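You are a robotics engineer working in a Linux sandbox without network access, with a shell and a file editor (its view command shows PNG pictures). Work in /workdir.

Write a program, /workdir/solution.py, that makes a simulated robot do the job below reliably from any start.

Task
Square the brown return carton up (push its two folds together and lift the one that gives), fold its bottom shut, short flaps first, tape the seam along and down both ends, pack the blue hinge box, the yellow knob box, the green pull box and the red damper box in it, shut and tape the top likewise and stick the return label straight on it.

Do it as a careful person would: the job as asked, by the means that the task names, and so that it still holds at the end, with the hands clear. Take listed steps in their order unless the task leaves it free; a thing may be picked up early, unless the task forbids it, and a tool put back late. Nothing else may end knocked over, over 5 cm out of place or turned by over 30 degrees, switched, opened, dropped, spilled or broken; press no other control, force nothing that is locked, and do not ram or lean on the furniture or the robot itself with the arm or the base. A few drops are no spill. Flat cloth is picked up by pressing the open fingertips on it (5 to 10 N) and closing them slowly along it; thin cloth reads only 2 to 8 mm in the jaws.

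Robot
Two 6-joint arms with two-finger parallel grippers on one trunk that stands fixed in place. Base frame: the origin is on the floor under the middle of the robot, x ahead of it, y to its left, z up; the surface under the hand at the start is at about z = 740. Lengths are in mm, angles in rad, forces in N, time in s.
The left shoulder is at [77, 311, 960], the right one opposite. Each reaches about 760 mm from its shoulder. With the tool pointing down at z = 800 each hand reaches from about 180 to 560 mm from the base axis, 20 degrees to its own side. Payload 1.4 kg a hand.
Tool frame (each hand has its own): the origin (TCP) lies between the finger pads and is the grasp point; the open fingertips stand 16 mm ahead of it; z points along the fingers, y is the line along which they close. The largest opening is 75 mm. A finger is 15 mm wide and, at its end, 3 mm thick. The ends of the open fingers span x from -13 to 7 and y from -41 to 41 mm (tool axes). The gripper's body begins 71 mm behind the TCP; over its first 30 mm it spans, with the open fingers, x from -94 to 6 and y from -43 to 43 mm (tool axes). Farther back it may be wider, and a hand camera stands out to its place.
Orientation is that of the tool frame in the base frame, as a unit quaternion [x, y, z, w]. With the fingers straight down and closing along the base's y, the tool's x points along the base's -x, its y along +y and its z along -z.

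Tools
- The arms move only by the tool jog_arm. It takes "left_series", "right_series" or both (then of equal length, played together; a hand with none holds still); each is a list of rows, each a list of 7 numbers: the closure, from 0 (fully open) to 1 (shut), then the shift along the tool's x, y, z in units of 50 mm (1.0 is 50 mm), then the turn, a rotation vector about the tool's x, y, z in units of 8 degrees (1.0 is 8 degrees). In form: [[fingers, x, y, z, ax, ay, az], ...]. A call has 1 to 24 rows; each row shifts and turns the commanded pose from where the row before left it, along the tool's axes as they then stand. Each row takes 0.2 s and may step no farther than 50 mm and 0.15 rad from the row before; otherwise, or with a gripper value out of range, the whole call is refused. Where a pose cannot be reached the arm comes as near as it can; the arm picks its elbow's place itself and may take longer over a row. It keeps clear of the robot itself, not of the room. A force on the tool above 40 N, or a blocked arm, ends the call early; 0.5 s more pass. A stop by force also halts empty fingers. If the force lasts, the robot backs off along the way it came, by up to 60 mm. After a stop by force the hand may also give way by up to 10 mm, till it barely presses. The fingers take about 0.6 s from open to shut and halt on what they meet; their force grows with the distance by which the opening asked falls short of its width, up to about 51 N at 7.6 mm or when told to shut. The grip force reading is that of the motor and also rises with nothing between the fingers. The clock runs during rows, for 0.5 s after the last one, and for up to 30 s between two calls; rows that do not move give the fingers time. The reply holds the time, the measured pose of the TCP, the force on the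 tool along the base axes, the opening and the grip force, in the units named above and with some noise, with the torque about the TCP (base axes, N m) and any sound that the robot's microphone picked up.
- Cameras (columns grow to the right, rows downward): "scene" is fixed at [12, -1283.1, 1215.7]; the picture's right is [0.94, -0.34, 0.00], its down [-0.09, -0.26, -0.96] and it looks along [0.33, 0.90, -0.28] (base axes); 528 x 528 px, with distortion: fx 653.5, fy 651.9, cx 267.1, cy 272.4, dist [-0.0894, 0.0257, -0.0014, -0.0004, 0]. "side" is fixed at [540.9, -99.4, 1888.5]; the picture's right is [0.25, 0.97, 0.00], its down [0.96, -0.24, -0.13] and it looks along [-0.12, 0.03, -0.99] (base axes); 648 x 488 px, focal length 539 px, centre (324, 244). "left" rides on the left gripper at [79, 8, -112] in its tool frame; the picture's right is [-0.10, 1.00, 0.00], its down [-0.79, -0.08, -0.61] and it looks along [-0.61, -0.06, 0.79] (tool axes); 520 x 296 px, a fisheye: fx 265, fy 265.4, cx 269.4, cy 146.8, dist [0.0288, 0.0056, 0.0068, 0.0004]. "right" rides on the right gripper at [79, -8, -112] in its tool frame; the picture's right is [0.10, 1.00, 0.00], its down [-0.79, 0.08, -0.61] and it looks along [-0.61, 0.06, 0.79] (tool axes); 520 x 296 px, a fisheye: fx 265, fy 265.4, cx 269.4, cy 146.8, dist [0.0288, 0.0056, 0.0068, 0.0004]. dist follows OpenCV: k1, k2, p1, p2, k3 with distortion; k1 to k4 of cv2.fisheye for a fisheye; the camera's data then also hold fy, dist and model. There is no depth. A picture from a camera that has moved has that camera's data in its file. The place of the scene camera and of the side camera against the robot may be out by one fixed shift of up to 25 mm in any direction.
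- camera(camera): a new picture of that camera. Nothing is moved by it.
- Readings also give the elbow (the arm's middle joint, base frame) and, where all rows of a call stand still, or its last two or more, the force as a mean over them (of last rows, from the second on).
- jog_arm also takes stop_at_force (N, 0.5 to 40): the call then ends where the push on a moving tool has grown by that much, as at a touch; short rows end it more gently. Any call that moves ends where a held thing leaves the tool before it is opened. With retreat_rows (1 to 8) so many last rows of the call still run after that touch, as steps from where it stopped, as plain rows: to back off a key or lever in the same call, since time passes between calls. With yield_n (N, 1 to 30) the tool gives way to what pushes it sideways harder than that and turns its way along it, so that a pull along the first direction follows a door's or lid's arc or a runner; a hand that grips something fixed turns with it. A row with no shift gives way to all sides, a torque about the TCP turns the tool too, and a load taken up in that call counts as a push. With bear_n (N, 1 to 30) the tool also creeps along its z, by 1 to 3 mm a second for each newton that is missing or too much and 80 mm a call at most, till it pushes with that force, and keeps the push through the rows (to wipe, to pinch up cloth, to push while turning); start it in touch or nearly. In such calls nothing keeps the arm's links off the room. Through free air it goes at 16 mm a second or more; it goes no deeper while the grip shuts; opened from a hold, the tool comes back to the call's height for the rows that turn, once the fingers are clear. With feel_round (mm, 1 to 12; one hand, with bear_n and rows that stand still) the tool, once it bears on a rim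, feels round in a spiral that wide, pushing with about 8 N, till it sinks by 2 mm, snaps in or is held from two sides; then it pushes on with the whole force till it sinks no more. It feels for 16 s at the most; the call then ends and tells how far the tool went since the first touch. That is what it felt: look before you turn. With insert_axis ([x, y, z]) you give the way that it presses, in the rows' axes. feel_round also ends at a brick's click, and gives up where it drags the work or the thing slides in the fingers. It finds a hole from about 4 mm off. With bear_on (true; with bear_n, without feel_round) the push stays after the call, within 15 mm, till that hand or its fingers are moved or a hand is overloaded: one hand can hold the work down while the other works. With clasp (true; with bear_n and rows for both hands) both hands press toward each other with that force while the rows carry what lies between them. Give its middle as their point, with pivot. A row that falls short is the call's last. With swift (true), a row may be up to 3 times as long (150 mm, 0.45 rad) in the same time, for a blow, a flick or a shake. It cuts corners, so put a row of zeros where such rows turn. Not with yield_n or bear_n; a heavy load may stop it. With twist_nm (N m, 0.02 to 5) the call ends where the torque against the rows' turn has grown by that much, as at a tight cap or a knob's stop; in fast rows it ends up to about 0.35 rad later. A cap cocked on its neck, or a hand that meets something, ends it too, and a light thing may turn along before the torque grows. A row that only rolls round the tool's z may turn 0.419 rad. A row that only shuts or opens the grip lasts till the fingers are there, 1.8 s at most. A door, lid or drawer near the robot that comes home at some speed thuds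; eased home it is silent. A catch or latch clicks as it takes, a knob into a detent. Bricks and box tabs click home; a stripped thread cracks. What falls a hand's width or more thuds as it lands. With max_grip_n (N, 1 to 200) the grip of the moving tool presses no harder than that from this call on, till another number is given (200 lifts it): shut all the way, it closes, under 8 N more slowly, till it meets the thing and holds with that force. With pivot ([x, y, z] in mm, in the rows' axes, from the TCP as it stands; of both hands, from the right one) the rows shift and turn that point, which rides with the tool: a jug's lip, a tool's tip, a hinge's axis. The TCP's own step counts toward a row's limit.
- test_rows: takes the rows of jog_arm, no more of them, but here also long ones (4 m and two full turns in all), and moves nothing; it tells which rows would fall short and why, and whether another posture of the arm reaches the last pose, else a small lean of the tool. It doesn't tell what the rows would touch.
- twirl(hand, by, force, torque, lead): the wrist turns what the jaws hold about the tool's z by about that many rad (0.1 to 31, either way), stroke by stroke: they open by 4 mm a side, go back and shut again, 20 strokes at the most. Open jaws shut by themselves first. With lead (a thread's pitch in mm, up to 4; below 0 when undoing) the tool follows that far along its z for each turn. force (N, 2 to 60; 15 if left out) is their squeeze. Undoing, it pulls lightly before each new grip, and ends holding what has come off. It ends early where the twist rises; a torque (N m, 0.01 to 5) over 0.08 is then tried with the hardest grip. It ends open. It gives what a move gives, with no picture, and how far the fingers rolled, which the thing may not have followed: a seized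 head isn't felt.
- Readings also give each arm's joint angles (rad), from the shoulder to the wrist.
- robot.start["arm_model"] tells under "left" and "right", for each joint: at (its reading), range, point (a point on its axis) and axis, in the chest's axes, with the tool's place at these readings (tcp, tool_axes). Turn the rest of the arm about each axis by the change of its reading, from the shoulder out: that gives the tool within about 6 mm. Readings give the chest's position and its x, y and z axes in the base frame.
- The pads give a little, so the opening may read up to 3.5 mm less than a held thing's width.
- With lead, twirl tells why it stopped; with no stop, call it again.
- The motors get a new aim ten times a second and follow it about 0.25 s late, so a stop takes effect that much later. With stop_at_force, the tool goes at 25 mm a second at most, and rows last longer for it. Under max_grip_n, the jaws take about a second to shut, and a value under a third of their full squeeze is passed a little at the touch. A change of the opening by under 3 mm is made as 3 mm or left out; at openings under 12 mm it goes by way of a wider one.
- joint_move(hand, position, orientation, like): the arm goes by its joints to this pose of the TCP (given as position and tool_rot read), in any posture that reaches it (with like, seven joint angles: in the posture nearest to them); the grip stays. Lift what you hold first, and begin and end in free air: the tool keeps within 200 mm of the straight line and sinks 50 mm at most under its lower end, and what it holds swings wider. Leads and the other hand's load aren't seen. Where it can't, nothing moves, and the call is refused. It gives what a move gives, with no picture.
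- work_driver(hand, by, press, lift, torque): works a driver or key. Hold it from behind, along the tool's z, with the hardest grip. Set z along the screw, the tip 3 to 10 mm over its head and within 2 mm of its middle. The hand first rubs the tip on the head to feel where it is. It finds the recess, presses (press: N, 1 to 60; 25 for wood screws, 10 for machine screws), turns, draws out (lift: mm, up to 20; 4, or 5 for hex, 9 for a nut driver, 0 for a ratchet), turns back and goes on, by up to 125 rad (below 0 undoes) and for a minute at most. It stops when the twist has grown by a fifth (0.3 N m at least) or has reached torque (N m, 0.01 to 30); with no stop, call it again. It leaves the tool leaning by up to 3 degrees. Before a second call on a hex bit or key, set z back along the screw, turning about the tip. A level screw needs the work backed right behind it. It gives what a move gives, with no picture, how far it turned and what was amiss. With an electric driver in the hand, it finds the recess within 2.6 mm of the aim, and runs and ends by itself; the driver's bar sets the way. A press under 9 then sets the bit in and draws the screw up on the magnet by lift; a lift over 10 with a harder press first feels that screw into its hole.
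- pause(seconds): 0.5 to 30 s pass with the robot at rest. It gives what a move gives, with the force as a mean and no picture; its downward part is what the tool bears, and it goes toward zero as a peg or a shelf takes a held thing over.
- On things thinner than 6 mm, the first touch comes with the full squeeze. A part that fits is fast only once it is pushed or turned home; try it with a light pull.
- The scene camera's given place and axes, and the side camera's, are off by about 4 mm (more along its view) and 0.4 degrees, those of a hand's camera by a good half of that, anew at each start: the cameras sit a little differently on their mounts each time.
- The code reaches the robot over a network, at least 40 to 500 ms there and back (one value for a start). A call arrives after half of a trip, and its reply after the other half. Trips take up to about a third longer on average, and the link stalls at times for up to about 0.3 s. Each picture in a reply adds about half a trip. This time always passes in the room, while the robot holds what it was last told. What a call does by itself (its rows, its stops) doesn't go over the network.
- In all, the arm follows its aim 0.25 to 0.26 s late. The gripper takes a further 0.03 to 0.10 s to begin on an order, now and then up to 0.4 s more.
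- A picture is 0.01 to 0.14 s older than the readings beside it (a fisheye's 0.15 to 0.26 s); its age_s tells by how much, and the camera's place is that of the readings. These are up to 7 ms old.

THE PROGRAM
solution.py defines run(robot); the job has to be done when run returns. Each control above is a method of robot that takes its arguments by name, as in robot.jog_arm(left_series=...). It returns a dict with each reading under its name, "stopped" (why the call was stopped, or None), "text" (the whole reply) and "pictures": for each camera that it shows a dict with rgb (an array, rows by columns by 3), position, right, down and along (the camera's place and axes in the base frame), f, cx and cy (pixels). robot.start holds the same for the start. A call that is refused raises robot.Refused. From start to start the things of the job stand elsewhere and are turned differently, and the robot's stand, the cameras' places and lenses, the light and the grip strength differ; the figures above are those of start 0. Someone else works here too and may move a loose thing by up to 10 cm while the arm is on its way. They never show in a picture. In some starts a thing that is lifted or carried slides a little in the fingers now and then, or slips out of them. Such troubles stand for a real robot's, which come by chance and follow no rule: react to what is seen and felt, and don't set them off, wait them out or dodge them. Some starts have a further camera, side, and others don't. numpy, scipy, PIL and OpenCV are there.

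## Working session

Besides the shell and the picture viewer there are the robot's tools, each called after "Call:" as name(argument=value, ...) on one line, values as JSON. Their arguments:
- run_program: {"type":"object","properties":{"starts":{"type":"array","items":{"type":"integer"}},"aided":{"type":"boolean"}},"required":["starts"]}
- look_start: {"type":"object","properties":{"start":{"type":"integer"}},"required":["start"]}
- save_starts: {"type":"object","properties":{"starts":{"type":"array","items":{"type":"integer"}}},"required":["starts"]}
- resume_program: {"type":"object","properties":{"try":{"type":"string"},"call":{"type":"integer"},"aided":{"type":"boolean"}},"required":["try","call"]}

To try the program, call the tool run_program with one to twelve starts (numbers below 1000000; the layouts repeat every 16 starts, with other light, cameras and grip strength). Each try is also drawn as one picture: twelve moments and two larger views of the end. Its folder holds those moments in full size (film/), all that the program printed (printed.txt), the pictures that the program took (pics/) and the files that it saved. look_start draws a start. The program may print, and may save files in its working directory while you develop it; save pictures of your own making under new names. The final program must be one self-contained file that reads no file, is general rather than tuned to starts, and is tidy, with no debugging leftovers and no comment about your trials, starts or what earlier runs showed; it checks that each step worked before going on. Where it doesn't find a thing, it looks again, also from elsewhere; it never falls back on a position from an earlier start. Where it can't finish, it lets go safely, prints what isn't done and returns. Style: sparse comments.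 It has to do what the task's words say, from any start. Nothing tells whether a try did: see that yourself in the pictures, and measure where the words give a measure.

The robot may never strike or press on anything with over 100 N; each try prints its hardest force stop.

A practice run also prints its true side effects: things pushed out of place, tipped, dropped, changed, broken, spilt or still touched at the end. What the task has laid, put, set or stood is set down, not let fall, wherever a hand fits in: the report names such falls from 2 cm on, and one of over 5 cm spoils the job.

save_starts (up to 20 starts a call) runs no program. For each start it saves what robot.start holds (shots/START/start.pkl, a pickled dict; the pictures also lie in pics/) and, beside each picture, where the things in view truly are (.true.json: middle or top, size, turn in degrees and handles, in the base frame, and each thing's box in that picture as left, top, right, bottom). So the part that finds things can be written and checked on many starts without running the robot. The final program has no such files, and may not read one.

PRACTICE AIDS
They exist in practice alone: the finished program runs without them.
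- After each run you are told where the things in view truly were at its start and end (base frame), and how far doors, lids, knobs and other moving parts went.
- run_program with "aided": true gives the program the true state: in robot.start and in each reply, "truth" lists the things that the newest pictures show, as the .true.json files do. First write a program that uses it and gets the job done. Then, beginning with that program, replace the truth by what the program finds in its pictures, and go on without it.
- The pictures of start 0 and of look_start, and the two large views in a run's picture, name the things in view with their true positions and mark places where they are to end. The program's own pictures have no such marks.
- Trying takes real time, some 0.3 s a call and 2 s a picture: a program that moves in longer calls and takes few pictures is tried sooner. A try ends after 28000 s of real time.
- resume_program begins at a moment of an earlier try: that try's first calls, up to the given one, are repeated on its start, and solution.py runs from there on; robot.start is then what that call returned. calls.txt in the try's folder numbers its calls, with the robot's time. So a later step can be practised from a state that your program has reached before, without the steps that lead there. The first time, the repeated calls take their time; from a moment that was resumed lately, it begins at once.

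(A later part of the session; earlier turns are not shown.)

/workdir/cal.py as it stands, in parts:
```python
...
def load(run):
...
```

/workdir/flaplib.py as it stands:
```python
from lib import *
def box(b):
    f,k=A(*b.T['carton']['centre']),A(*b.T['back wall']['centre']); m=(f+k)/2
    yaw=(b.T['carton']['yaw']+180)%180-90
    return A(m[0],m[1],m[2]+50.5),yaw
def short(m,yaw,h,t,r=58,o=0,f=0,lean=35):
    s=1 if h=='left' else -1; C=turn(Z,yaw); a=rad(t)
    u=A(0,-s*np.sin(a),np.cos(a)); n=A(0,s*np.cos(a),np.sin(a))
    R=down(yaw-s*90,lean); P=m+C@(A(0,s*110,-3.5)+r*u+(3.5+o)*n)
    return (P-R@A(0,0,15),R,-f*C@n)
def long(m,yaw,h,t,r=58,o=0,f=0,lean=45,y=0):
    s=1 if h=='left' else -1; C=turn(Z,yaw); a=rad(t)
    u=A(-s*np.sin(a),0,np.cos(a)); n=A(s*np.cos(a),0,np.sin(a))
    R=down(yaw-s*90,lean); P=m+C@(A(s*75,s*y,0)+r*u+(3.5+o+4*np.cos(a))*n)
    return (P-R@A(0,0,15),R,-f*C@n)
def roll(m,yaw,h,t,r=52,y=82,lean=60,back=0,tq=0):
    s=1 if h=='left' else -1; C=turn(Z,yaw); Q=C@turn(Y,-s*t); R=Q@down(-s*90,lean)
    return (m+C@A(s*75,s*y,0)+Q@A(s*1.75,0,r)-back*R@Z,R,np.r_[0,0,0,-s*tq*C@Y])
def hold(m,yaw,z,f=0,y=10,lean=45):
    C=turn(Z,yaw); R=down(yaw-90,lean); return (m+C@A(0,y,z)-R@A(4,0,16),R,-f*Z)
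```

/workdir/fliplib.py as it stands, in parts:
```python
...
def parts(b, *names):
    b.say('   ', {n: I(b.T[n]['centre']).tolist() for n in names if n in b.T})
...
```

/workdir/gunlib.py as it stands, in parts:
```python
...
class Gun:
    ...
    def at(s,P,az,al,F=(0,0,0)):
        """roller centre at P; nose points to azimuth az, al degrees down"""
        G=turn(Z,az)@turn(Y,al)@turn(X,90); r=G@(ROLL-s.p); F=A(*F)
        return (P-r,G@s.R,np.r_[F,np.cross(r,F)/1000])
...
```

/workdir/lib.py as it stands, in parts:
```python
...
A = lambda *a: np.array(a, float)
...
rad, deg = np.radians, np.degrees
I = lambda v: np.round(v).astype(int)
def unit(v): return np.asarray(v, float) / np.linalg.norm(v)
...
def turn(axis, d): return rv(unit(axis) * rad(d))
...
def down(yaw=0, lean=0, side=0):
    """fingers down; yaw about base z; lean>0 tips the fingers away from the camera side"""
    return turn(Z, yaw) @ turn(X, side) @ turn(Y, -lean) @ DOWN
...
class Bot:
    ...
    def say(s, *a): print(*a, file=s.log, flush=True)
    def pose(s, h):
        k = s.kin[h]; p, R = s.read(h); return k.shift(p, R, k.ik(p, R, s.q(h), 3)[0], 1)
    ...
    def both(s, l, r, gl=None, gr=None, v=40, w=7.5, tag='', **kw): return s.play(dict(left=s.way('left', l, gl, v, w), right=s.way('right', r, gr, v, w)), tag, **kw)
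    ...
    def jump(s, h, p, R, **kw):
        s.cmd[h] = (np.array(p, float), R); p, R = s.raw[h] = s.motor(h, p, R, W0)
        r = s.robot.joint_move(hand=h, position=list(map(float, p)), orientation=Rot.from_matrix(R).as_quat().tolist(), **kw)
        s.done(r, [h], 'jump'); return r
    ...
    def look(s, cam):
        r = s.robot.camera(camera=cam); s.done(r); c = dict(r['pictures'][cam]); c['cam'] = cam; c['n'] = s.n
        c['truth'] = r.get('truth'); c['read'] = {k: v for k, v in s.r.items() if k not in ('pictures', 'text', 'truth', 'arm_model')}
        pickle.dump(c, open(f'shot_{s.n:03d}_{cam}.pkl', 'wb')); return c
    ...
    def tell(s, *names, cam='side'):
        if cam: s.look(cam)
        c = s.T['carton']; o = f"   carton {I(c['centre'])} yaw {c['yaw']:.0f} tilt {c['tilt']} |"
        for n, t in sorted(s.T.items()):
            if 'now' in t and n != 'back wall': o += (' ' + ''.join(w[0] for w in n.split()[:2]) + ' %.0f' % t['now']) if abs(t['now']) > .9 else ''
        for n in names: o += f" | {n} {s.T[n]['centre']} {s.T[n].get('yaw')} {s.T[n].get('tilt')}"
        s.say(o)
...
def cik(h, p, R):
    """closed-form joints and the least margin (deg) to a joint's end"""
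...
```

```bash
cd /workdir && cat lay.py; ls shots/0 shots/0/pics; python3 - <<'E'
import json,glob
for f in sorted(glob.glob('shots/0/pics/*side*.true.json'))[:1]:
    d=json.load(open(f)); 
    for t in (d if isinstance(d,list) else d.get('things',[]))[:30]: print(str(t)[:260])
E
```

```text
from lib import *
os.path.exists('v/a.png') and os.remove('v/a.png')
ims=[]; sc=.3
for st in range(16):
    c=pickle.load(open(f'shots/{st}/start.pkl','rb'))['pictures']['side']
    v,u=np.mgrid[0:int(800*sc),0:int(1300*sc)]
    P=np.c_[(900-v/sc).ravel(),(650-u/sc).ravel(),np.full(u.size,745)]
    m=project(c,P).astype('f4').reshape(*u.shape,2)
    im=cv2.remap(c['rgb'][:,:,::-1].copy(),m[...,0],m[...,1],cv2.INTER_AREA)
    px=lambda x,y:(int((650-y)*sc),int((900-x)*sc))
    for y in (300,-300): cv2.circle(im,px(60,y),int(490*sc),(0,255,0),1)
    cv2.putText(im,str(st),(3,15),0,.5,(0,0,255),2); ims.append(im)
cv2.imwrite('v/a.png',np.vstack([np.hstack(ims[i:i+4]) for i in range(0,16,4)]))
shots/0:
pics
start.pkl

shots/0/pics:
000_left.json
000_left.png
000_left.true.json
000_right.json
000_right.png
000_right.true.json
000_scene.json
000_scene.png
000_scene.true.json
000_side.json
000_side.png
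000_side.true.json
{'name': 'brown return carton', 'centre': [417.0, -74.0, 742.0], 'size': [220.0, 101.0, 4.0], 'yaw': -14.0, 'tilt': 0, 'foot_top_z': [740.0, 743.0]}
{'name': 'blue hinge box', 'centre': [365.0, 320.0, 759.0], 'size': [100.0, 55.0, 38.0], 'yaw': 141.0, 'tilt': 0, 'foot_top_z': [740.0, 778.0], 'box': [473, 158, 519, 214]}
{'name': 'brown return carton inside', 'top': [406.0, -117.0, 818.0], 'size': [208.0, 138.0], 'yaw': -14.0}
{'name': 'yellow knob box', 'centre': [632.0, 295.0, 759.0], 'size': [75.0, 50.0, 38.0], 'yaw': -140.0, 'tilt': 0, 'foot_top_z': [740.0, 778.0], 'box': [497, 290, 546, 331]}
{'name': 'green pull box', 'centre': [611.0, 143.0, 755.0], 'size': [125.0, 40.0, 30.0], 'yaw': -161.0, 'tilt': 0, 'foot_top_z': [740.0, 770.0], 'box': [422, 289, 474, 350]}
{'name': 'red damper box', 'centre': [434.0, 185.0, 754.0], 'size': [70.0, 45.0, 28.0], 'yaw': -39.0, 'tilt': 0, 'foot_top_z': [740.0, 768.0], 'box': [427, 213, 461, 253]}
{'name': 'return label', 'centre': [471.0, -536.0, 815.0], 'size': [76.0, 114.0, 0.0], 'yaw': -78.0, 'tilt': 0, 'foot_top_z': [814.0, 816.0], 'box': [74, 301, 133, 371]}
{'name': 'brown return carton left bottom flap', 'centre': [362.0, -148.0, 748.0], 'handles': [[378.0, -183.0, 749.0]], 'moves': 'turns', 'axis': [0.97, -0.25, 0.03], 'pivot': [372.0, -111.0, 748.0], 'now': 0.0, 'shut_open': [90.0, 0.0], 'box': [266, 236, 302,
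{'name': 'brown return carton front bottom flap', 'centre': [395.0, -160.0, 742.0], 'handles': [[353.0, -180.0, 742.0]], 'moves': 'turns', 'axis': [-0.97, 0.25, 0.0], 'pivot': [405.0, -123.0, 742.0], 'now': 0.0, 'shut_open': [90.0, 0.0], 'box': [264, 237, 300,
{'name': 'brown return carton left wall', 'centre': [383.0, -66.0, 748.0], 'moves': 'turns', 'axis': [-0.25, -0.97, 0.0], 'pivot': [456.0, -84.0, 749.0], 'now': 2.0, 'shut_open': [90.0, 0.0], 'box': [301, 204, 346, 274]}
{'name': 'brown return carton left top flap', 'centre': [404.0, 17.0, 748.0], 'handles': [[412.0, 46.0, 748.0]], 'moves': 'turns', 'axis': [-0.97, 0.25, -0.03], 'pivot': [395.0, -20.0, 748.0], 'now': 0.0, 'shut_open': [90.0, 0.0], 'box': [345, 206, 382, 273]}
{'name': 'brown return carton front top flap', 'centre': [439.0, 12.0, 742.0], 'handles': [[447.0, 41.0, 742.0]], 'moves': 'turns', 'axis': [0.97, -0.25, 0.0], 'pivot': [430.0, -25.0, 742.0], 'now': 0.0, 'shut_open': [90.0, 0.0], 'box': [348, 207, 383, 275]}
{'name': 'red tape gun', 'centre': [468.0, -315.0, 769.0], 'size': [307.0, 125.0, 58.0], 'yaw': -12.0, 'tilt': 0, 'foot_top_z': [740.0, 798.0], 'handles': [[373.0, -312.0, 769.0]], 'box': [184, 233, 250, 385]}
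{'name': 'brown return carton back bottom flap', 'centre': [540.0, -197.0, 751.0], 'handles': [[568.0, -235.0, 751.0]], 'moves': 'turns', 'axis': [0.97, -0.25, 0.0], 'pivot': [550.0, -160.0, 751.0], 'now': 0.0, 'shut_open': [90.0, 0.0], 'box': [262, 275, 300, 
{'name': 'brown return carton back wall', 'centre': [562.0, -111.0, 751.0], 'moves': 'turns', 'axis': [-0.25, -0.97, 0.0], 'pivot': [669.0, -139.0, 749.0], 'now': 178.0, 'shut_open': [90.0, 0.0], 'box': [298, 273, 349, 381]}
{'name': 'brown return carton back top flap', 'centre': [584.0, -25.0, 751.0], 'handles': [[592.0, 4.0, 751.0]], 'moves': 'turns', 'axis': [-0.97, 0.25, 0.0], 'pivot': [575.0, -62.0, 751.0], 'now': 0.0, 'shut_open': [90.0, 0.0], 'box': [348, 275, 385, 379]}
```

```bash
cd /workdir && python3 lay.py
```

```text
(no output)
```

View /workdir/v/a.png

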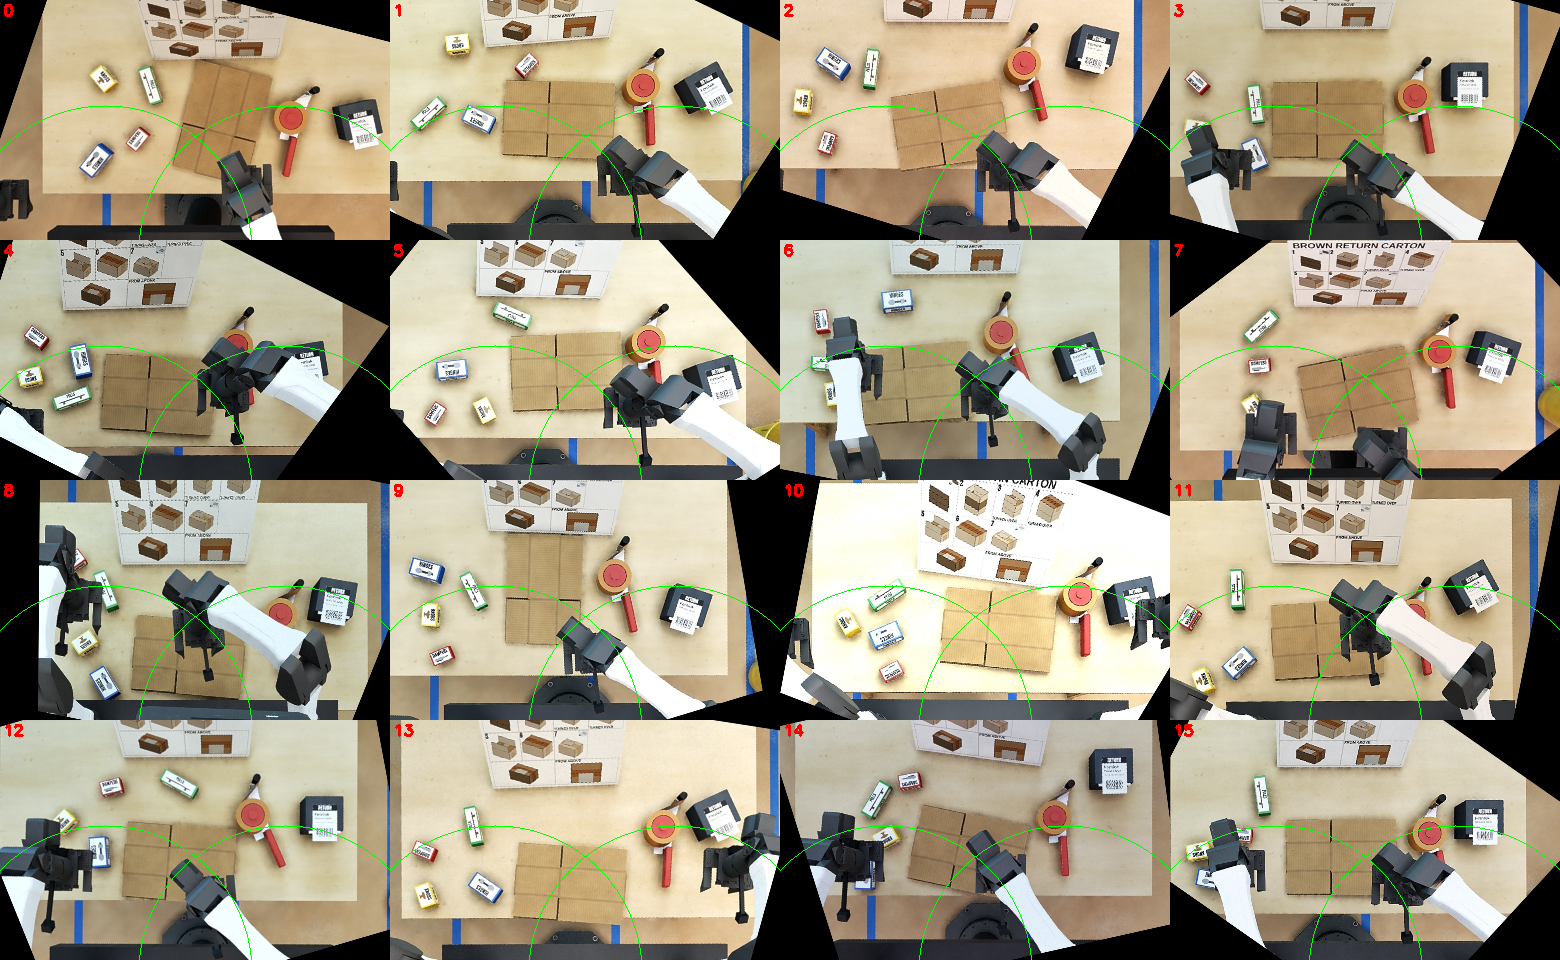

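```bash
cd /workdir && cat > t.py <<'E'
from gunlib import *
import itertools
E=125
PATH=[(-E,-55,82),(-E,0,82),(0,12,50),(E,0,25),(E,-60,25),(E,-60,46)]
def margin(h,g,c,az,zt,lo=-99):
    m=99; d=turn(Z,az+90)
    for y,z,al in PATH:
        p,R,_=g.at(A(*c,zt)+d@A(0,y,z),az,al); q,mm=cik(h,p,R)
        if not mm==mm: return -99
        W=p+R@A(-44,0,-166.3); b=A(60,300 if h=='left' else -300,960)
        zz=R[:,2]; u=unit((W-b)*[1,1,0]); dd=unit(u*(zz@u)+Z*zz[2]); j3=W-74*dd
        for P in (W,j3):
            cl=np.hypot(max(P[0]-130,0),max(P[2]-900,0))-45; mm=min(mm,cl/3)
        ob=A(60,-b[1],960); mm=min(mm,(np.linalg.norm(W-ob)-170)/3)
        m=min(m,mm)
        if m<lo: break
    return m
import warnings; warnings.simplefilter('ignore')
for h in ('right',):
  for rev,lams in ((0,(-15,15,35,50)),(1,(-30,-10,15))):
    for lam in lams:
        g=Gun(-60,lam,rev); out=[]
        for az in range(-180,180,20):
            best=(-12,0,0)
            for x in (330,380,430,480):
                for y in range(-200,201,100):
                    m=margin(h,g,(x,y),az,920,best[0])
                    if m>best[0]: m=min(m,margin(h,g,(x,y),az,848,best[0]))
                    if m>best[0]: best=(m,x,y)
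            if best[0]>-12: out.append('az%d:%.0f@%d,%d'%(az,*best))
        print(h,rev,lam,*out)
E
time python3 t.py
```

```text
right 0 -15
right 0 15
right 0 35
right 0 50
right 1 -30 az-80:5@480,-200 az-60:9@480,-200 az-40:3@330,-200 az-20:3@330,-100 az0:3@330,-100
right 1 -10 az-100:10@430,-200 az-80:24@480,-200 az-60:1@480,-100 az-40:-4@330,-200 az-20:-4@330,0 az0:-4@330,100
right 1 15 az-80:-4@480,0 az-60:-1@480,0
real	0m0.987s
user	0m1.121s
sys	0m0.039s
```

```bash
cd /workdir
cat > solution.py <<'E'
import sys; sys.path.insert(0,'/workdir')
from flaplib import *
from fliplib import *
def run(robot):
    b=Bot(robot,('053_start12',275),cal=12); b.tell('red tape gun')
    m,yaw=box(b); C=turn(Z,yaw); b.say(m,yaw,b.cmd['left'][0],b.cmd['right'][0])
    o=A(m[0],m[1],740)
    def tip(h,x,z,f=0,gap=0,fz=0):
        s=1 if h=='left' else -1; R=down(yaw-s*90,55); P=o+C@A(x,s*(113.5+gap),z)
        return (P-R@A(6,0,15),R,C@A(0,-s*f,fz))
    b.jump('left',A(400,330,1000),down(-30,20))
    for h in ('left','right'): b.jump(h,*tip(h,-58,200,gap=70)[:2])
    mv=lambda pts,**k:b.both(*[[tip(h,*p) for p in pts] for h in ('left','right')],**k)
    mv([(-58,160,0,25)],gl=1,gr=1); mv([(-58,160,0,0),(-58,160,10,0)],v=6); b.tell(); b.look('scene')
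    def arc(e,t,fz=0): a=rad(130.5-t); return (e+210.5*np.cos(a),210.5*np.sin(a),10,0,fz)
    mv([arc(78.5,t) for t in (8,16,22)],v=8); b.tell()
    mv([arc(-50,22)],v=15); b.tell(); b.look('scene')
    mv([arc(-50,t,-.7) for t in (30,38,46,54)],v=10); b.tell(); b.look('scene')
    mv([arc(-50,t,-.7) for t in (62,70,78,84,90)],v=10); b.tell(); b.look('scene')
    x,z=arc(-50,90)[:2]; mv([(x,z,0,0),(x,z,0,30),(x,z+40,0,70)],v=10); b.tell(); b.look('scene')
    parts(b,'carton','back wall','left wall','right wall')
E
```

```text
(no output)
```

Call:
resume_program(try="053_start12", call=275, aided=true)

```text
start 12: the program ran to its end; ended at 568 s after 22 calls; force stops 0; side effects: none; picture: runs/055_start12/film.png
truly, at the start (base frame, mm): brown return carton middle [430.0, 133.0, 742.0], turned -94.0 degrees; blue hinge box middle [457.0, 318.0, 759.0], turned 5.0 degrees; brown return carton inside top [386.0, 137.0, 818.0], turned -94.0 degrees; yellow knob box middle [555.0, 435.0, 759.0], turned 135.0 degrees; green pull box middle [685.0, 58.0, 755.0], turned -119.0 degrees; red damper box middle [673.0, 280.0, 754.0], turned -76.0 degrees; return label middle [547.0, -405.0, 815.0], turned -90.0 degrees; brown return carton back bottom flap middle [330.0, -9.0, 751.0], turned to 0.0 degrees (shut 90.0, open 0.0); brown return carton back wall middle [418.0, -16.0, 751.0], turned to 178.0 degrees (shut 90.0, open 0.0); brown return carton left bottom flap middle [348.0, 175.0, 748.0], turned to 0.0 degrees (shut 90.0, open 0.0); brown return carton left wall middle [433.0, 168.0, 748.0], turned to 2.0 degrees (shut 90.0, open 0.0); brown return carton front bottom flap middle [341.0, 140.0, 742.0], turned to 0.0 degrees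 (shut 90.0, open 0.0); brown return carton back top flap middle [507.0, -23.0, 751.0], turned to 0.0 degrees (shut 90.0, open 0.0); brown return carton left top flap middle [517.0, 162.0, 748.0], turned to 0.0 degrees (shut 90.0, open 0.0); brown return carton front top flap middle [519.0, 126.0, 742.0], turned to 0.0 degrees (shut 90.0, open 0.0); red tape gun middle [545.0, -205.0, 769.0], turned 24.0 degrees
truly, at the end (base frame, mm): brown return carton middle [354.0, -47.0, 866.0], turned -91.0 degrees; blue hinge box middle [458.0, 318.0, 759.0], turned 4.0 degrees; brown return carton inside top [431.0, -48.0, 911.0], turned -91.0 degrees; yellow knob box middle [555.0, 435.0, 759.0], turned 135.0 degrees; green pull box middle [685.0, 58.0, 755.0], turned -119.0 degrees; red damper box middle [673.0, 280.0, 754.0], turned -76.0 degrees; return label middle [547.0, -405.0, 815.0], turned -90.0 degrees; brown return carton left wall middle [434.0, 64.0, 866.0], turned to 90.3 degrees (shut 90.0, open 0.0); brown return carton right wall middle [428.0, -160.0, 866.0], turned to 90.3 degrees (shut 90.0, open 0.0); brown return carton right bottom flap middle [429.0, -122.0, 913.0], turned to 90.0 degrees (shut 90.0, open 0.0); brown return carton left bottom flap middle [433.0, 26.0, 913.0], turned to 90.0 degrees (shut 90.0, open 0.0); brown return carton left top flap middle [434.0, 64.0, 782.0], turned to 0.0 degrees (shut 90.0, open 0.0); brown return carton back bottom flap middle [470.0, -48.0, 917.0], turned to 90.2 degrees (shut 90.0, open 0.0); brown return carton right top flap middle [428.0, -160.0, 782.0], turned to -0.0 degrees (shut 90.0, open 0.0); brown return carton back wall middle [508.0, -49.0, 866.0], turned to 89.7 degrees (shut 90.0,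 open 0.0); brown return carton front bottom flap middle [392.0, -47.0, 917.0], turned to 90.3 degrees (shut 90.0, open 0.0)
truly, parts that move: brown return carton back bottom flap turns from 90 (shut) to 0 (open) degrees: 0 at the start, 0 to 90.2 on the way, 90.2 at the end; brown return carton back wall turns from 90 (shut) to 0 (open) degrees: 178 at the start, 89.7 to 178 on the way, 89.7 at the end; brown return carton left bottom flap turns from 90 (shut) to 0 (open) degrees: 0 at the start, 0 to 90 on the way, 90 at the end; brown return carton left wall turns from 90 (shut) to 0 (open) degrees: 2 at the start, 2 to 90.3 on the way, 90.3 at the end; brown return carton front bottom flap turns from 90 (shut) to 0 (open) degrees: 0 at the start, 0 to 90.3 on the way, 90.3 at the end; brown return carton back top flap turns from 90 (shut) to 0 (open) degrees: 0 at the start, 0 to 2.2 on the way, 0.4 at the end; brown return carton left top flap turns from 90 (shut) to 0 (open) degrees: 0 at the start, 0 to 0 on the way, 0 at the end; brown return carton front top flap turns from 90 (shut) to 0 (open) degrees: 0 at the start, -0.4 to 1.3 on the way, -0.4 at the end
```

```bash
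cd /workdir && ./ll | cut -c1-150; cat sheet.py; python3 sheet.py L 5 .55 '*scene.png'
```

```text
 carton [329 -51 866] yaw -90 tilt 90 | bb 90 bt 1 fb 90 ft 1 lb 90 lw 90 rb 90 rw 90 | red tape gun [425.0, -385.0, 769.0] -81.0 0
[406. -50. 916.5] 0.0 [330. 250. 1030.] [378.5 -322.8 892. ]
277 jump l [400 331 998] lag [0 1 -2] [0 0 0] F [-1 0 0] o 75 
278 jump l [348 142 953] lag [0 0 0] [0 0 0] F [1 1 0] o 75 
279 jump r [348 -243 954] lag [0 0 0] [0 0 0] F [0 1 -1] o 60 
280 l [348 97 914] lag [0 0 1] [0 0 0] F [0 0 0] o 0 
280 r [347 -197 912] lag [-1 0 -1] [0 0 0] F [1 0 0] o 0 
281 l [347 78 914] lag [-1 6 0] [0 1 1] F [-2 15 3] o 0 
281 r [349 -178 913] lag [1 -6 0] [-1 0 -1] F [1 -14 1] o 0 
 carton [332 -47 866] yaw -90 tilt 90 | bb 90 bt 2 fb 90 lb 90 lw 90 rb 90 rw 90
284 l [410 40 971] lag [-8 -32 18] [-7 -2 -5] F [-1 0 -1] o 0 
284 r [412 -144 968] lag [-6 28 14] [7 0 3] F [-2 0 0] o 0 
 carton [345 -46 866] yaw -92 tilt 90 | bb 90 bt 2 fb 90 lb 90 lw 90 rb 90 rw 90
286 l [289 48 974] lag [-1 -24 21] [-6 -3 -5] F [2 0 0] o 0 
286 r [285 -150 969] lag [-4 23 15] [7 0 2] F [2 -1 0] o 0 
 carton [345 -46 866] yaw -92 tilt 90 | bb 90 bt 2 fb 90 lb 90 lw 90 rb 90 rw 90
289 l [397 43 973] lag [-9 -29 15] [-6 -2 -5] F [-4 0 -1] o 0 
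289 r [397 -142 971] lag [-8 30 13] [7 0 3] F [-2 0 -1] o 0 
 carton [345 -46 866] yaw -92 tilt 90 | bb 90 bt 2 fb 90 lb 90 lw 90 rb 90 rw 90
292 l [505 29 914] lag [-11 -43 24] [-8 -2 -6] F [-3 0 0] o 0 
292 r [508 -130 906] lag [-8 43 16] [9 0 4] F [-2 1 -1] o 0 
 carton [343 -47 866] yaw -91 tilt 90 | bb 90 fb 90 lb 90 lw 90 rb 90 rw 90
295 l [516 143 925] lag [0 1 -5] [0 0 0] F [1 0 0] o 0 
295 r [516 -242 931] lag [0 0 1] [0 0 0] F [-3 1 0] o 0 
 carton [343 -47 866] yaw -91 tilt 90 | bb 90 fb 90 lb 90 lw 90 rb 90 rw 90
 {'carton': [343, -47, 866], 'back wall': [497, -49, 866], 'left wall': [423, 64, 866], 'right wall': [417, -160, 866]}
import sys,glob,cv2,pickle,numpy as np
# sheet.py run cols scale [pattern...]
import os; os.path.exists("/workdir/v/a.png") and os.remove("/workdir/v/a.png")
run=sorted(glob.glob('/workdir/runs/'+sys.argv[1].replace('L','')+'*'))[-1]; cols=int(sys.argv[2]); sc=float(sys.argv[3])
fs=[]
for p in sys.argv[4:] or ['']:
    fs+=sorted(glob.glob(f'{run}/film/{p[1:]}*.png')) if p.startswith('f') else sorted(glob.glob(f'{run}/shot_*{p}*.pkl'))
ims=[]
for f in fs:
    im=cv2.imread(f) if f.endswith('png') else pickle.load(open(f,'rb'))['rgb'][:,:,::-1].copy()
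    im=cv2.resize(im,None,fx=sc,fy=sc,interpolation=cv2.INTER_CUBIC if sc>1 else cv2.INTER_AREA)
    cv2.putText(im,f.split('/')[-1].replace('shot_','')[:-4],(3,15),0,.5,(0,255,0),2); ims.append(im)
rows=[]
for i in range(0,len(ims),cols):
    r=ims[i:i+cols]; H=max(x.shape[0] for x in r)
    rows.append(np.hstack([np.pad(x,((0,H-x.shape[0]),(0,0),(0,0))) for x in r]))
W=max(r.shape[1] for r in rows)
cv2.imwrite('/workdir/v/a.png',np.vstack([np.pad(r,((0,0),(0,W-r.shape[1]),(0,0))) for r in rows]))Traceback (most recent call last):
  File "/workdir/sheet.py", line 17, in <module>
    W=max(r.shape[1] for r in rows)
ValueError: max() iterable argument is empty
```

```bash
cd /workdir && cat > solution.py <<'E'
import sys; sys.path.insert(0,'/workdir')
from flaplib import *
from fliplib import *
def run(robot):
    b=Bot(robot,('055_start12',281),cal=12); b.tell()
    m,yaw=box(b); C=turn(Z,yaw); b.say(m,yaw); b.look('scene'); b.look('left')
    P={h:b.cmd[h] for h in b.g}
    for dz in (3,6,9,12,16):
        b.both(*[[(P[h][0]+dz*Z,P[h][1],P[h][2])] for h in ('left','right')]); b.tell(); parts(b,'carton','back wall','left wall','right wall'); b.look('scene')
E
```

```text
(no output)
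```

Call:
resume_program(try="055_start12", call=281, aided=true)

```text
start 12: the program ran to its end; ended at 558 s after 18 calls; force stops 0; side effects: none; picture: runs/056_start12/film.png
truly, at the start (base frame, mm): brown return carton middle [430.0, 133.0, 742.0], turned -94.0 degrees; blue hinge box middle [457.0, 318.0, 759.0], turned 5.0 degrees; brown return carton inside top [386.0, 137.0, 818.0], turned -94.0 degrees; yellow knob box middle [555.0, 435.0, 759.0], turned 135.0 degrees; green pull box middle [685.0, 58.0, 755.0], turned -119.0 degrees; red damper box middle [673.0, 280.0, 754.0], turned -76.0 degrees; return label middle [547.0, -405.0, 815.0], turned -90.0 degrees; brown return carton back bottom flap middle [330.0, -9.0, 751.0], turned to 0.0 degrees (shut 90.0, open 0.0); brown return carton back wall middle [418.0, -16.0, 751.0], turned to 178.0 degrees (shut 90.0, open 0.0); brown return carton left bottom flap middle [348.0, 175.0, 748.0], turned to 0.0 degrees (shut 90.0, open 0.0); brown return carton left wall middle [433.0, 168.0, 748.0], turned to 2.0 degrees (shut 90.0, open 0.0); brown return carton front bottom flap middle [341.0, 140.0, 742.0], turned to 0.0 degrees (shut 90.0, open 0.0); brown return carton back top flap middle [507.0, -23.0, 751.0], turned to 0.0 degrees (shut 90.0, open 0.0); brown return carton left top flap middle [517.0, 162.0, 748.0], turned to 0.0 degrees (shut 90.0, open 0.0); brown return carton front top flap middle [519.0, 126.0, 742.0], turned to 0.0 degrees (shut 90.0, open 0.0); red tape gun middle [545.0, -205.0, 769.0], turned 24.0 degrees
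truly, at the end (base frame, mm): brown return carton middle [339.0, -47.0, 866.0], turned -92.0 degrees; blue hinge box middle [458.0, 318.0, 759.0], turned 4.0 degrees; brown return carton inside top [416.0, -49.0, 911.0], turned -92.0 degrees; yellow knob box middle [555.0, 435.0, 759.0], turned 135.0 degrees; green pull box middle [685.0, 58.0, 755.0], turned -119.0 degrees; red damper box middle [673.0, 280.0, 754.0], turned -76.0 degrees; return label middle [547.0, -405.0, 815.0], turned -90.0 degrees; brown return carton right bottom flap middle [413.0, -122.0, 913.0], turned to 90.0 degrees (shut 90.0, open 0.0); brown return carton left bottom flap middle [419.0, 25.0, 913.0], turned to 90.0 degrees (shut 90.0, open 0.0); brown return carton right wall middle [413.0, -160.0, 866.0], turned to 90.3 degrees (shut 90.0, open 0.0); brown return carton front bottom flap middle [377.0, -48.0, 917.0], turned to 90.3 degrees (shut 90.0, open 0.0); brown return carton left wall middle [420.0, 63.0, 866.0], turned to 90.3 degrees (shut 90.0, open 0.0); brown return carton back bottom flap middle [455.0, -49.0, 917.0], turned to 90.2 degrees (shut 90.0, open 0.0); brown return carton right top flap middle [412.0, -160.0, 782.0], turned to -0.0 degrees (shut 90.0, open 0.0); brown return carton left top flap middle [420.0, 63.0, 782.0], turned to 0.0 degrees (shut 90.0, open 0.0); brown return carton back wall middle [493.0, -51.0, 866.0], turned to 89.7 degrees (shut 90.0, open 0.0)
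truly, parts that move: brown return carton back bottom flap turns from 90 (shut) to 0 (open) degrees: 0 at the start, 0 to 90.2 on the way, 90.2 at the end; brown return carton back wall turns from 90 (shut) to 0 (open) degrees: 178 at the start, 89.7 to 178 on the way, 89.7 at the end; brown return carton left bottom flap turns from 90 (shut) to 0 (open) degrees: 0 at the start, 0 to 90 on the way, 90 at the end; brown return carton left wall turns from 90 (shut) to 0 (open) degrees: 2 at the start, 2 to 90.3 on the way, 90.3 at the end; brown return carton front bottom flap turns from 90 (shut) to 0 (open) degrees: 0 at the start, 0 to 90.3 on the way, 90.3 at the end; brown return carton back top flap turns from 90 (shut) to 0 (open) degrees: 0 at the start, 0 to 0 on the way, 0 at the end; brown return carton left top flap turns from 90 (shut) to 0 (open) degrees: 0 at the start, 0 to 0 on the way, 0 at the end; brown return carton front top flap turns from 90 (shut) to 0 (open) degrees: 0 at the start, -0.3 to 1.3 on the way, -0.3 at the end
```

```bash
cd /workdir && ./ll | cut -c1-150; python3 sheet.py L 3 .8 283 284 293 299
```

```text
 carton [332 -47 866] yaw -90 tilt 90 | bb 90 bt 1 fb 90 lb 90 lw 90 rb 90 rw 90
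[408.5 -47. 916.5] 0.0
285 l [347 78 915] lag [-1 6 -2] [1 1 1] F [0 12 0] o 0 
285 r [349 -177 915] lag [1 -5 -1] [-1 0 -1] F [0 -11 0] o 0 
 carton [332 -47 866] yaw -90 tilt 90 | bb 90 bt 1 fb 90 lb 90 lw 90 rb 90 rw 90
 {'carton': [332, -47, 866], 'back wall': [485, -47, 866], 'left wall': [409, 65, 866], 'right wall': [409, -159, 866]}
288 l [349 76 919] lag [1 4 -1] [0 1 1] F [-1 13 -1] o 0 
288 r [347 -176 918] lag [-1 -4 -2] [-1 1 -1] F [0 -12 -1] o 0 
 carton [332 -47 868] yaw -91 tilt 90 | bb 90 bt 1 fb 90 lb 90 lw 90 rb 90 rw 90
 {'carton': [332, -47, 868], 'back wall': [485, -47, 866], 'left wall': [411, 64, 866], 'right wall': [406, -160, 869]}
291 l [349 77 919] lag [1 4 -4] [1 1 1] F [-1 11 0] o 0 
291 r [347 -176 919] lag [-1 -4 -3] [-1 1 -1] F [-1 -11 -1] o 0 
 carton [332 -47 868] yaw -91 tilt 90 | bb 90 bt 1 fb 90 lb 90 lw 90 rb 90 rw 90
 {'carton': [332, -47, 868], 'back wall': [485, -47, 866], 'left wall': [411, 64, 866], 'right wall': [407, -160, 870]}
294 l [349 77 920] lag [1 4 -5] [1 1 1] F [0 10 -2] o 0 
294 r [347 -176 922] lag [-1 -4 -3] [-1 1 0] F [-1 -10 -2] o 0 
 carton [331 -47 871] yaw -91 tilt 91 | bb 90 bt 1 fb 90 lb 90 lw 90 rb 90 rw 90
 {'carton': [331, -47, 871], 'back wall': [485, -47, 866], 'left wall': [410, 64, 867], 'right wall': [406, -160, 873]}
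297 l [342 51 938] lag [-6 -21 9] [-4 0 -4] F [0 0 -2] o 0 
297 r [340 -150 938] lag [-8 22 8] [5 1 3] F [-1 0 0] o 0 
 carton [328 -47 866] yaw -92 tilt 90 | bb 90 bt 1 fb 90 lb 90 lw 90 rb 90 rw 90
 {'carton': [328, -47, 866], 'back wall': [482, -51, 866], 'left wall': [409, 63, 866], 'right wall': [402, -160, 866]}
```

View /workdir/v/a.png

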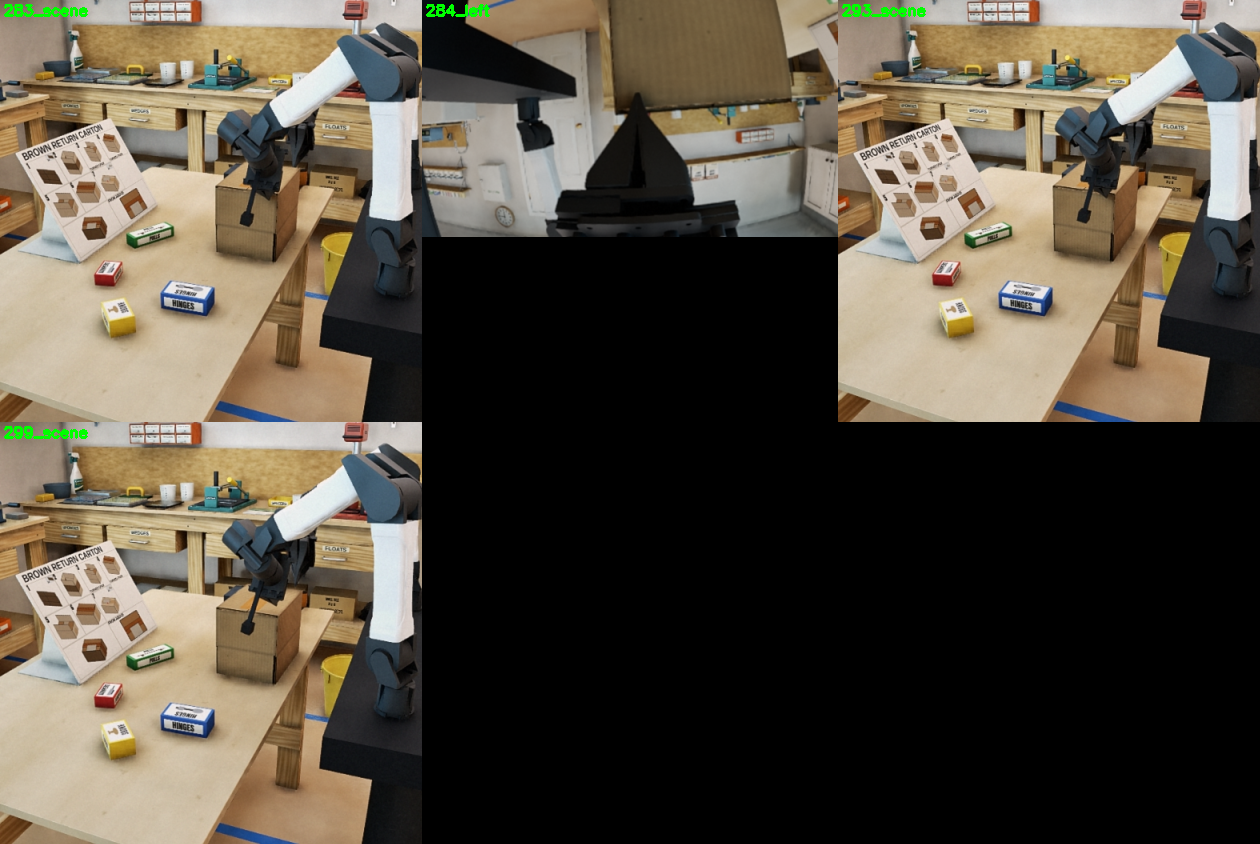

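```bash
cd /workdir && cat > exp_flip2.py <<'E'
import sys; sys.path.insert(0,'/workdir')
from flaplib import *
from fliplib import *
def run(robot):
    b=Bot(robot,('055_start12',279),cal=12); b.tell('red tape gun')
    m,yaw=box(b); C=turn(Z,yaw)
    o=A(m[0],m[1],740); F=7
    def tip(h,x,z,f=0,gap=0,fz=0):
        s=1 if h=='left' else -1; R=down(yaw-s*90,55); P=o+C@A(x,s*(113.5+gap),z); r=R@A(-8,0,15); w=C@A(0,-s*f,fz)
        return (P-r,R,np.r_[w,np.cross(r,w)/1000])
    mv=lambda pts,**k:b.both(*[[tip(h,*p) for p in pts] for h in ('left','right')],**k)
    px,pz=-48,145; r0=np.hypot(78.5-px,pz); a0=deg(np.arctan2(pz,px-78.5))
    mv([(px,pz,0,25)],gl=1,gr=1); mv([(px,pz,0,0),(px,pz,F,0)],v=6); b.tell(); b.look('left')
    def arc(e,t,fz=0): a=rad(a0-t); return (e+r0*np.cos(a),r0*np.sin(a),F,0,fz)
    mv([arc(78.5,t) for t in (3,6)],v=5); b.tell()
    mv([arc(78.5,t) for t in (10,16,22)],v=8); b.tell()
    mv([arc(-50,22)],v=15); b.tell(); b.look('scene')
    mv([arc(-50,t,-.7) for t in (30,38,46,54)],v=10); b.tell(); b.look('scene')
    mv([arc(-50,t,-.7) for t in (62,70,78,84,90)],v=10); b.tell(); b.look('scene')
    x,z=arc(-50,90)[:2]; mv([(x,z,0,0),(x,z,0,30),(x,z+40,0,70)],v=10); b.tell(); b.look('scene')
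    parts(b,'carton','back wall','left wall','right wall')
E
cp exp_flip2.py solution.py
```

```text
(no output)
```

Call:
resume_program(try="055_start12", call=279, aided=true)

```text
start 12: the program ran to its end; ended at 570 s after 21 calls; force stops 0; side effects: none; picture: runs/057_start12/film.png
truly, at the start (base frame, mm): brown return carton middle [430.0, 133.0, 742.0], turned -94.0 degrees; blue hinge box middle [457.0, 318.0, 759.0], turned 5.0 degrees; brown return carton inside top [386.0, 137.0, 818.0], turned -94.0 degrees; yellow knob box middle [555.0, 435.0, 759.0], turned 135.0 degrees; green pull box middle [685.0, 58.0, 755.0], turned -119.0 degrees; red damper box middle [673.0, 280.0, 754.0], turned -76.0 degrees; return label middle [547.0, -405.0, 815.0], turned -90.0 degrees; brown return carton back bottom flap middle [330.0, -9.0, 751.0], turned to 0.0 degrees (shut 90.0, open 0.0); brown return carton back wall middle [418.0, -16.0, 751.0], turned to 178.0 degrees (shut 90.0, open 0.0); brown return carton left bottom flap middle [348.0, 175.0, 748.0], turned to 0.0 degrees (shut 90.0, open 0.0); brown return carton left wall middle [433.0, 168.0, 748.0], turned to 2.0 degrees (shut 90.0, open 0.0); brown return carton front bottom flap middle [341.0, 140.0, 742.0], turned to 0.0 degrees (shut 90.0, open 0.0); brown return carton back top flap middle [507.0, -23.0, 751.0], turned to 0.0 degrees (shut 90.0, open 0.0); brown return carton left top flap middle [517.0, 162.0, 748.0], turned to 0.0 degrees (shut 90.0, open 0.0); brown return carton front top flap middle [519.0, 126.0, 742.0], turned to 0.0 degrees (shut 90.0, open 0.0); red tape gun middle [545.0, -205.0, 769.0], turned 24.0 degrees
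truly, at the end (base frame, mm): brown return carton middle [339.0, -49.0, 866.0], turned -90.0 degrees; blue hinge box middle [458.0, 318.0, 759.0], turned 4.0 degrees; brown return carton inside top [416.0, -49.0, 911.0], turned -90.0 degrees; yellow knob box middle [555.0, 435.0, 759.0], turned 135.0 degrees; green pull box middle [685.0, 58.0, 755.0], turned -119.0 degrees; red damper box middle [673.0, 280.0, 754.0], turned -76.0 degrees; return label middle [547.0, -405.0, 815.0], turned -90.0 degrees; brown return carton right wall middle [416.0, -160.0, 866.0], turned to 90.3 degrees (shut 90.0, open 0.0); brown return carton left wall middle [416.0, 64.0, 866.0], turned to 90.3 degrees (shut 90.0, open 0.0); brown return carton right bottom flap middle [416.0, -122.0, 913.0], turned to 90.0 degrees (shut 90.0, open 0.0); brown return carton left bottom flap middle [416.0, 26.0, 913.0], turned to 90.0 degrees (shut 90.0, open 0.0); brown return carton left top flap middle [416.0, 64.0, 782.0], turned to -0.0 degrees (shut 90.0, open 0.0); brown return carton right top flap middle [416.0, -160.0, 782.0], turned to 0.0 degrees (shut 90.0, open 0.0); brown return carton back wall middle [493.0, -47.0, 866.0], turned to 89.7 degrees (shut 90.0, open 0.0); brown return carton back bottom flap middle [455.0, -48.0, 917.0], turned to 90.2 degrees (shut 90.0, open 0.0); label feeder middle [573.0, -404.0, 777.0], turned -90.0 degrees
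truly, parts that move: brown return carton back bottom flap turns from 90 (shut) to 0 (open) degrees: 0 at the start, 0 to 90.2 on the way, 90.2 at the end; brown return carton back wall turns from 90 (shut) to 0 (open) degrees: 178 at the start, 89.7 to 178 on the way, 89.7 at the end; brown return carton left bottom flap turns from 90 (shut) to 0 (open) degrees: 0 at the start, 0 to 90 on the way, 90 at the end; brown return carton left wall turns from 90 (shut) to 0 (open) degrees: 2 at the start, 2 to 90.3 on the way, 90.3 at the end; brown return carton front bottom flap turns from 90 (shut) to 0 (open) degrees: 0 at the start, 0 to 90.3 on the way, 90.3 at the end; brown return carton back top flap turns from 90 (shut) to 0 (open) degrees: 0 at the start, -1.6 to 0 on the way, -1.6 at the end; brown return carton left top flap turns from 90 (shut) to 0 (open) degrees: 0 at the start, 0 to 0 on the way, -0 at the end; brown return carton front top flap turns from 90 (shut) to 0 (open) degrees: 0 at the start, 0 to 1.3 on the way, 1.2 at the end
```

```bash
cd /workdir && ./ll | cut -c1-110; python3 sheet.py L 4 .6 scene
```

```text
 carton [329 -51 866] yaw -90 tilt 90 | bb 90 bt 1 fb 90 ft 1 lb 90 lw 90 rb 90 rw 90 | red tape gun [425.0, -
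281 l [358 106 889] lag [0 1 1] [0 0 0] F [0 1 1] o 0 
281 r [357 -205 886] lag [-1 0 -1] [0 0 0] F [0 0 0] o 0 
282 l [356 80 886] lag [-2 0 -1] [0 0 0] F [-3 8 0] o 0 
282 r [357 -180 887] lag [-1 0 -1] [0 0 0] F [2 -7 -1] o 0 
 carton [328 -47 866] yaw -90 tilt 90 | bb 90 bt 1 fb 90 ft 1 lb 90 lw 90 rb 90 rw 90
285 l [373 81 900] lag [-1 0 1] [0 0 0] F [-2 6 0] o 0 
285 r [372 -180 899] lag [-2 1 0] [0 0 0] F [-2 -6 0] o 0 
 carton [328 -47 866] yaw -91 tilt 90 | bb 90 bt 1 fb 90 ft 1 lb 90 lw 90 rb 90 rw 90
287 l [418 64 936] lag [-3 -17 12] [-4 -1 -3] F [-1 -1 0] o 0 
287 r [417 -162 933] lag [-5 18 9] [4 0 2] F [1 0 0] o 0 
 carton [345 -47 866] yaw -91 tilt 90 | bb 90 bt 1 fb 90 ft 1 lb 90 lw 90 rb 90 rw 90
289 l [293 63 939] lag [0 -18 15] [-5 -2 -4] F [2 0 1] o 0 
289 r [290 -165 934] lag [-3 15 10] [4 0 1] F [2 0 0] o 0 
 carton [345 -47 866] yaw -91 tilt 90 | bb 90 bt 1 fb 90 ft 1 lb 90 lw 90 rb 90 rw 90
292 l [393 61 940] lag [-6 -20 10] [-4 -1 -3] F [-2 -1 0] o 0 
292 r [393 -161 938] lag [-6 20 8] [4 0 2] F [-2 2 0] o 0 
 carton [345 -47 866] yaw -91 tilt 90 | bb 90 bt 1 fb 90 ft 1 lb 90 lw 90 rb 90 rw 90
295 l [495 49 883] lag [-6 -31 15] [-6 -1 -4] F [-1 0 0] o 0 
295 r [498 -150 879] lag [-3 31 10] [6 -1 3] F [-1 1 0] o 0 
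 carton [328 -49 866] yaw -90 tilt 90 | bb 90 bt -2 fb 90 ft 1 lb 90 lw 90 rb 90 rw 90
298 l [500 151 903] lag [-1 0 -5] [0 1 0] F [-2 0 -1] o 0 
298 r [500 -250 911] lag [-1 1 3] [0 0 0] F [-3 1 1] o 0 
 carton [328 -49 866] yaw -90 tilt 90 | bb 90 bt -2 fb 90 ft 1 lb 90 lw 90 rb 90 rw 90
 {'carton': [328, -49, 866], 'back wall': [482, -47, 866], 'left wall': [405, 64, 866], 'right wall': [405, -1
```

View /workdir/v/a.png

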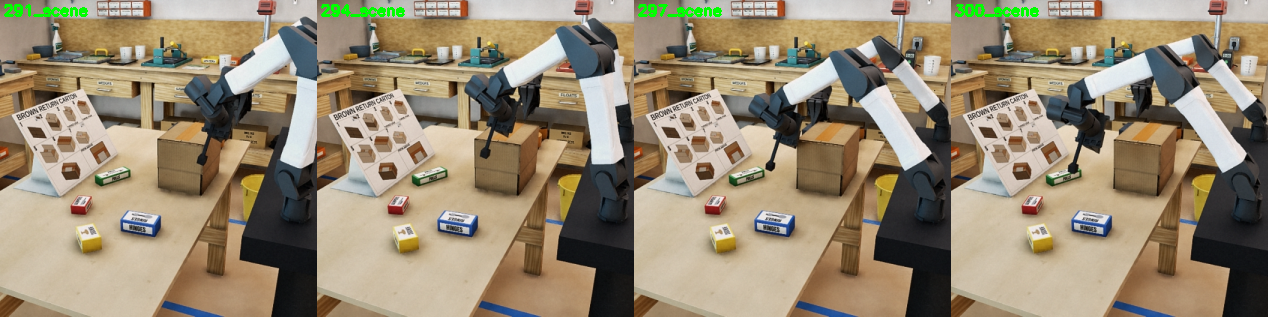

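```bash
cd /workdir && cat > solution.py <<'E'
import sys; sys.path.insert(0,'/workdir')
from flaplib import *
from fliplib import *
def run(robot):
    b=Bot(robot,('055_start12',279),cal=12); b.quiet=True
    def where():
        b.look('side'); l,r=[A(*b.T[k+' wall']['centre']) for k in ('left','right')]; return (l+r)/2,b.T['carton']['tilt']
    for lean,g,ex in ((55,1,-8),(75,1,-8),(55,.3,-8)):
      for F in (5,12):
        b.look('side'); m,yaw=box(b); C=turn(Z,yaw); o=A(m[0],m[1],740)
        def tip(h,x,z,f=0,gap=0,fz=0):
            s=1 if h=='left' else -1; R=down(yaw-s*90,lean); P=o+C@A(x,s*(113.5+gap),z); r=R@A(ex,0,15); w=C@A(0,-s*f,fz)
            return (P-r,R,np.r_[w,np.cross(r,w)/1000])
        mv=lambda pts,**k:b.both(*[[tip(h,*p) for p in pts] for h in ('left','right')],**k)
        mv([(0,135,0,25)],gl=g,gr=g); mv([(0,135,0,0),(0,135,F,0)],v=8); w0=where()[0]; out=[]
        for x,z in ((15,135),(0,135),(0,145),(0,155),(0,135)):
            mv([(x,z,F,0)],v=5); w,t=where(); tp=(b.pose('left')[0]+b.pose('right')[0]-tip('left',0,135)[0]-tip('right',0,135)[0])/2
            out.append((I(tp[[0,2]]).tolist(),I((w-w0)[[0,2]]).tolist(),t))
        b.say(lean,g,F,out); mv([(0,135,0,25)],v=8)
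E
```

```text
(no output)
```

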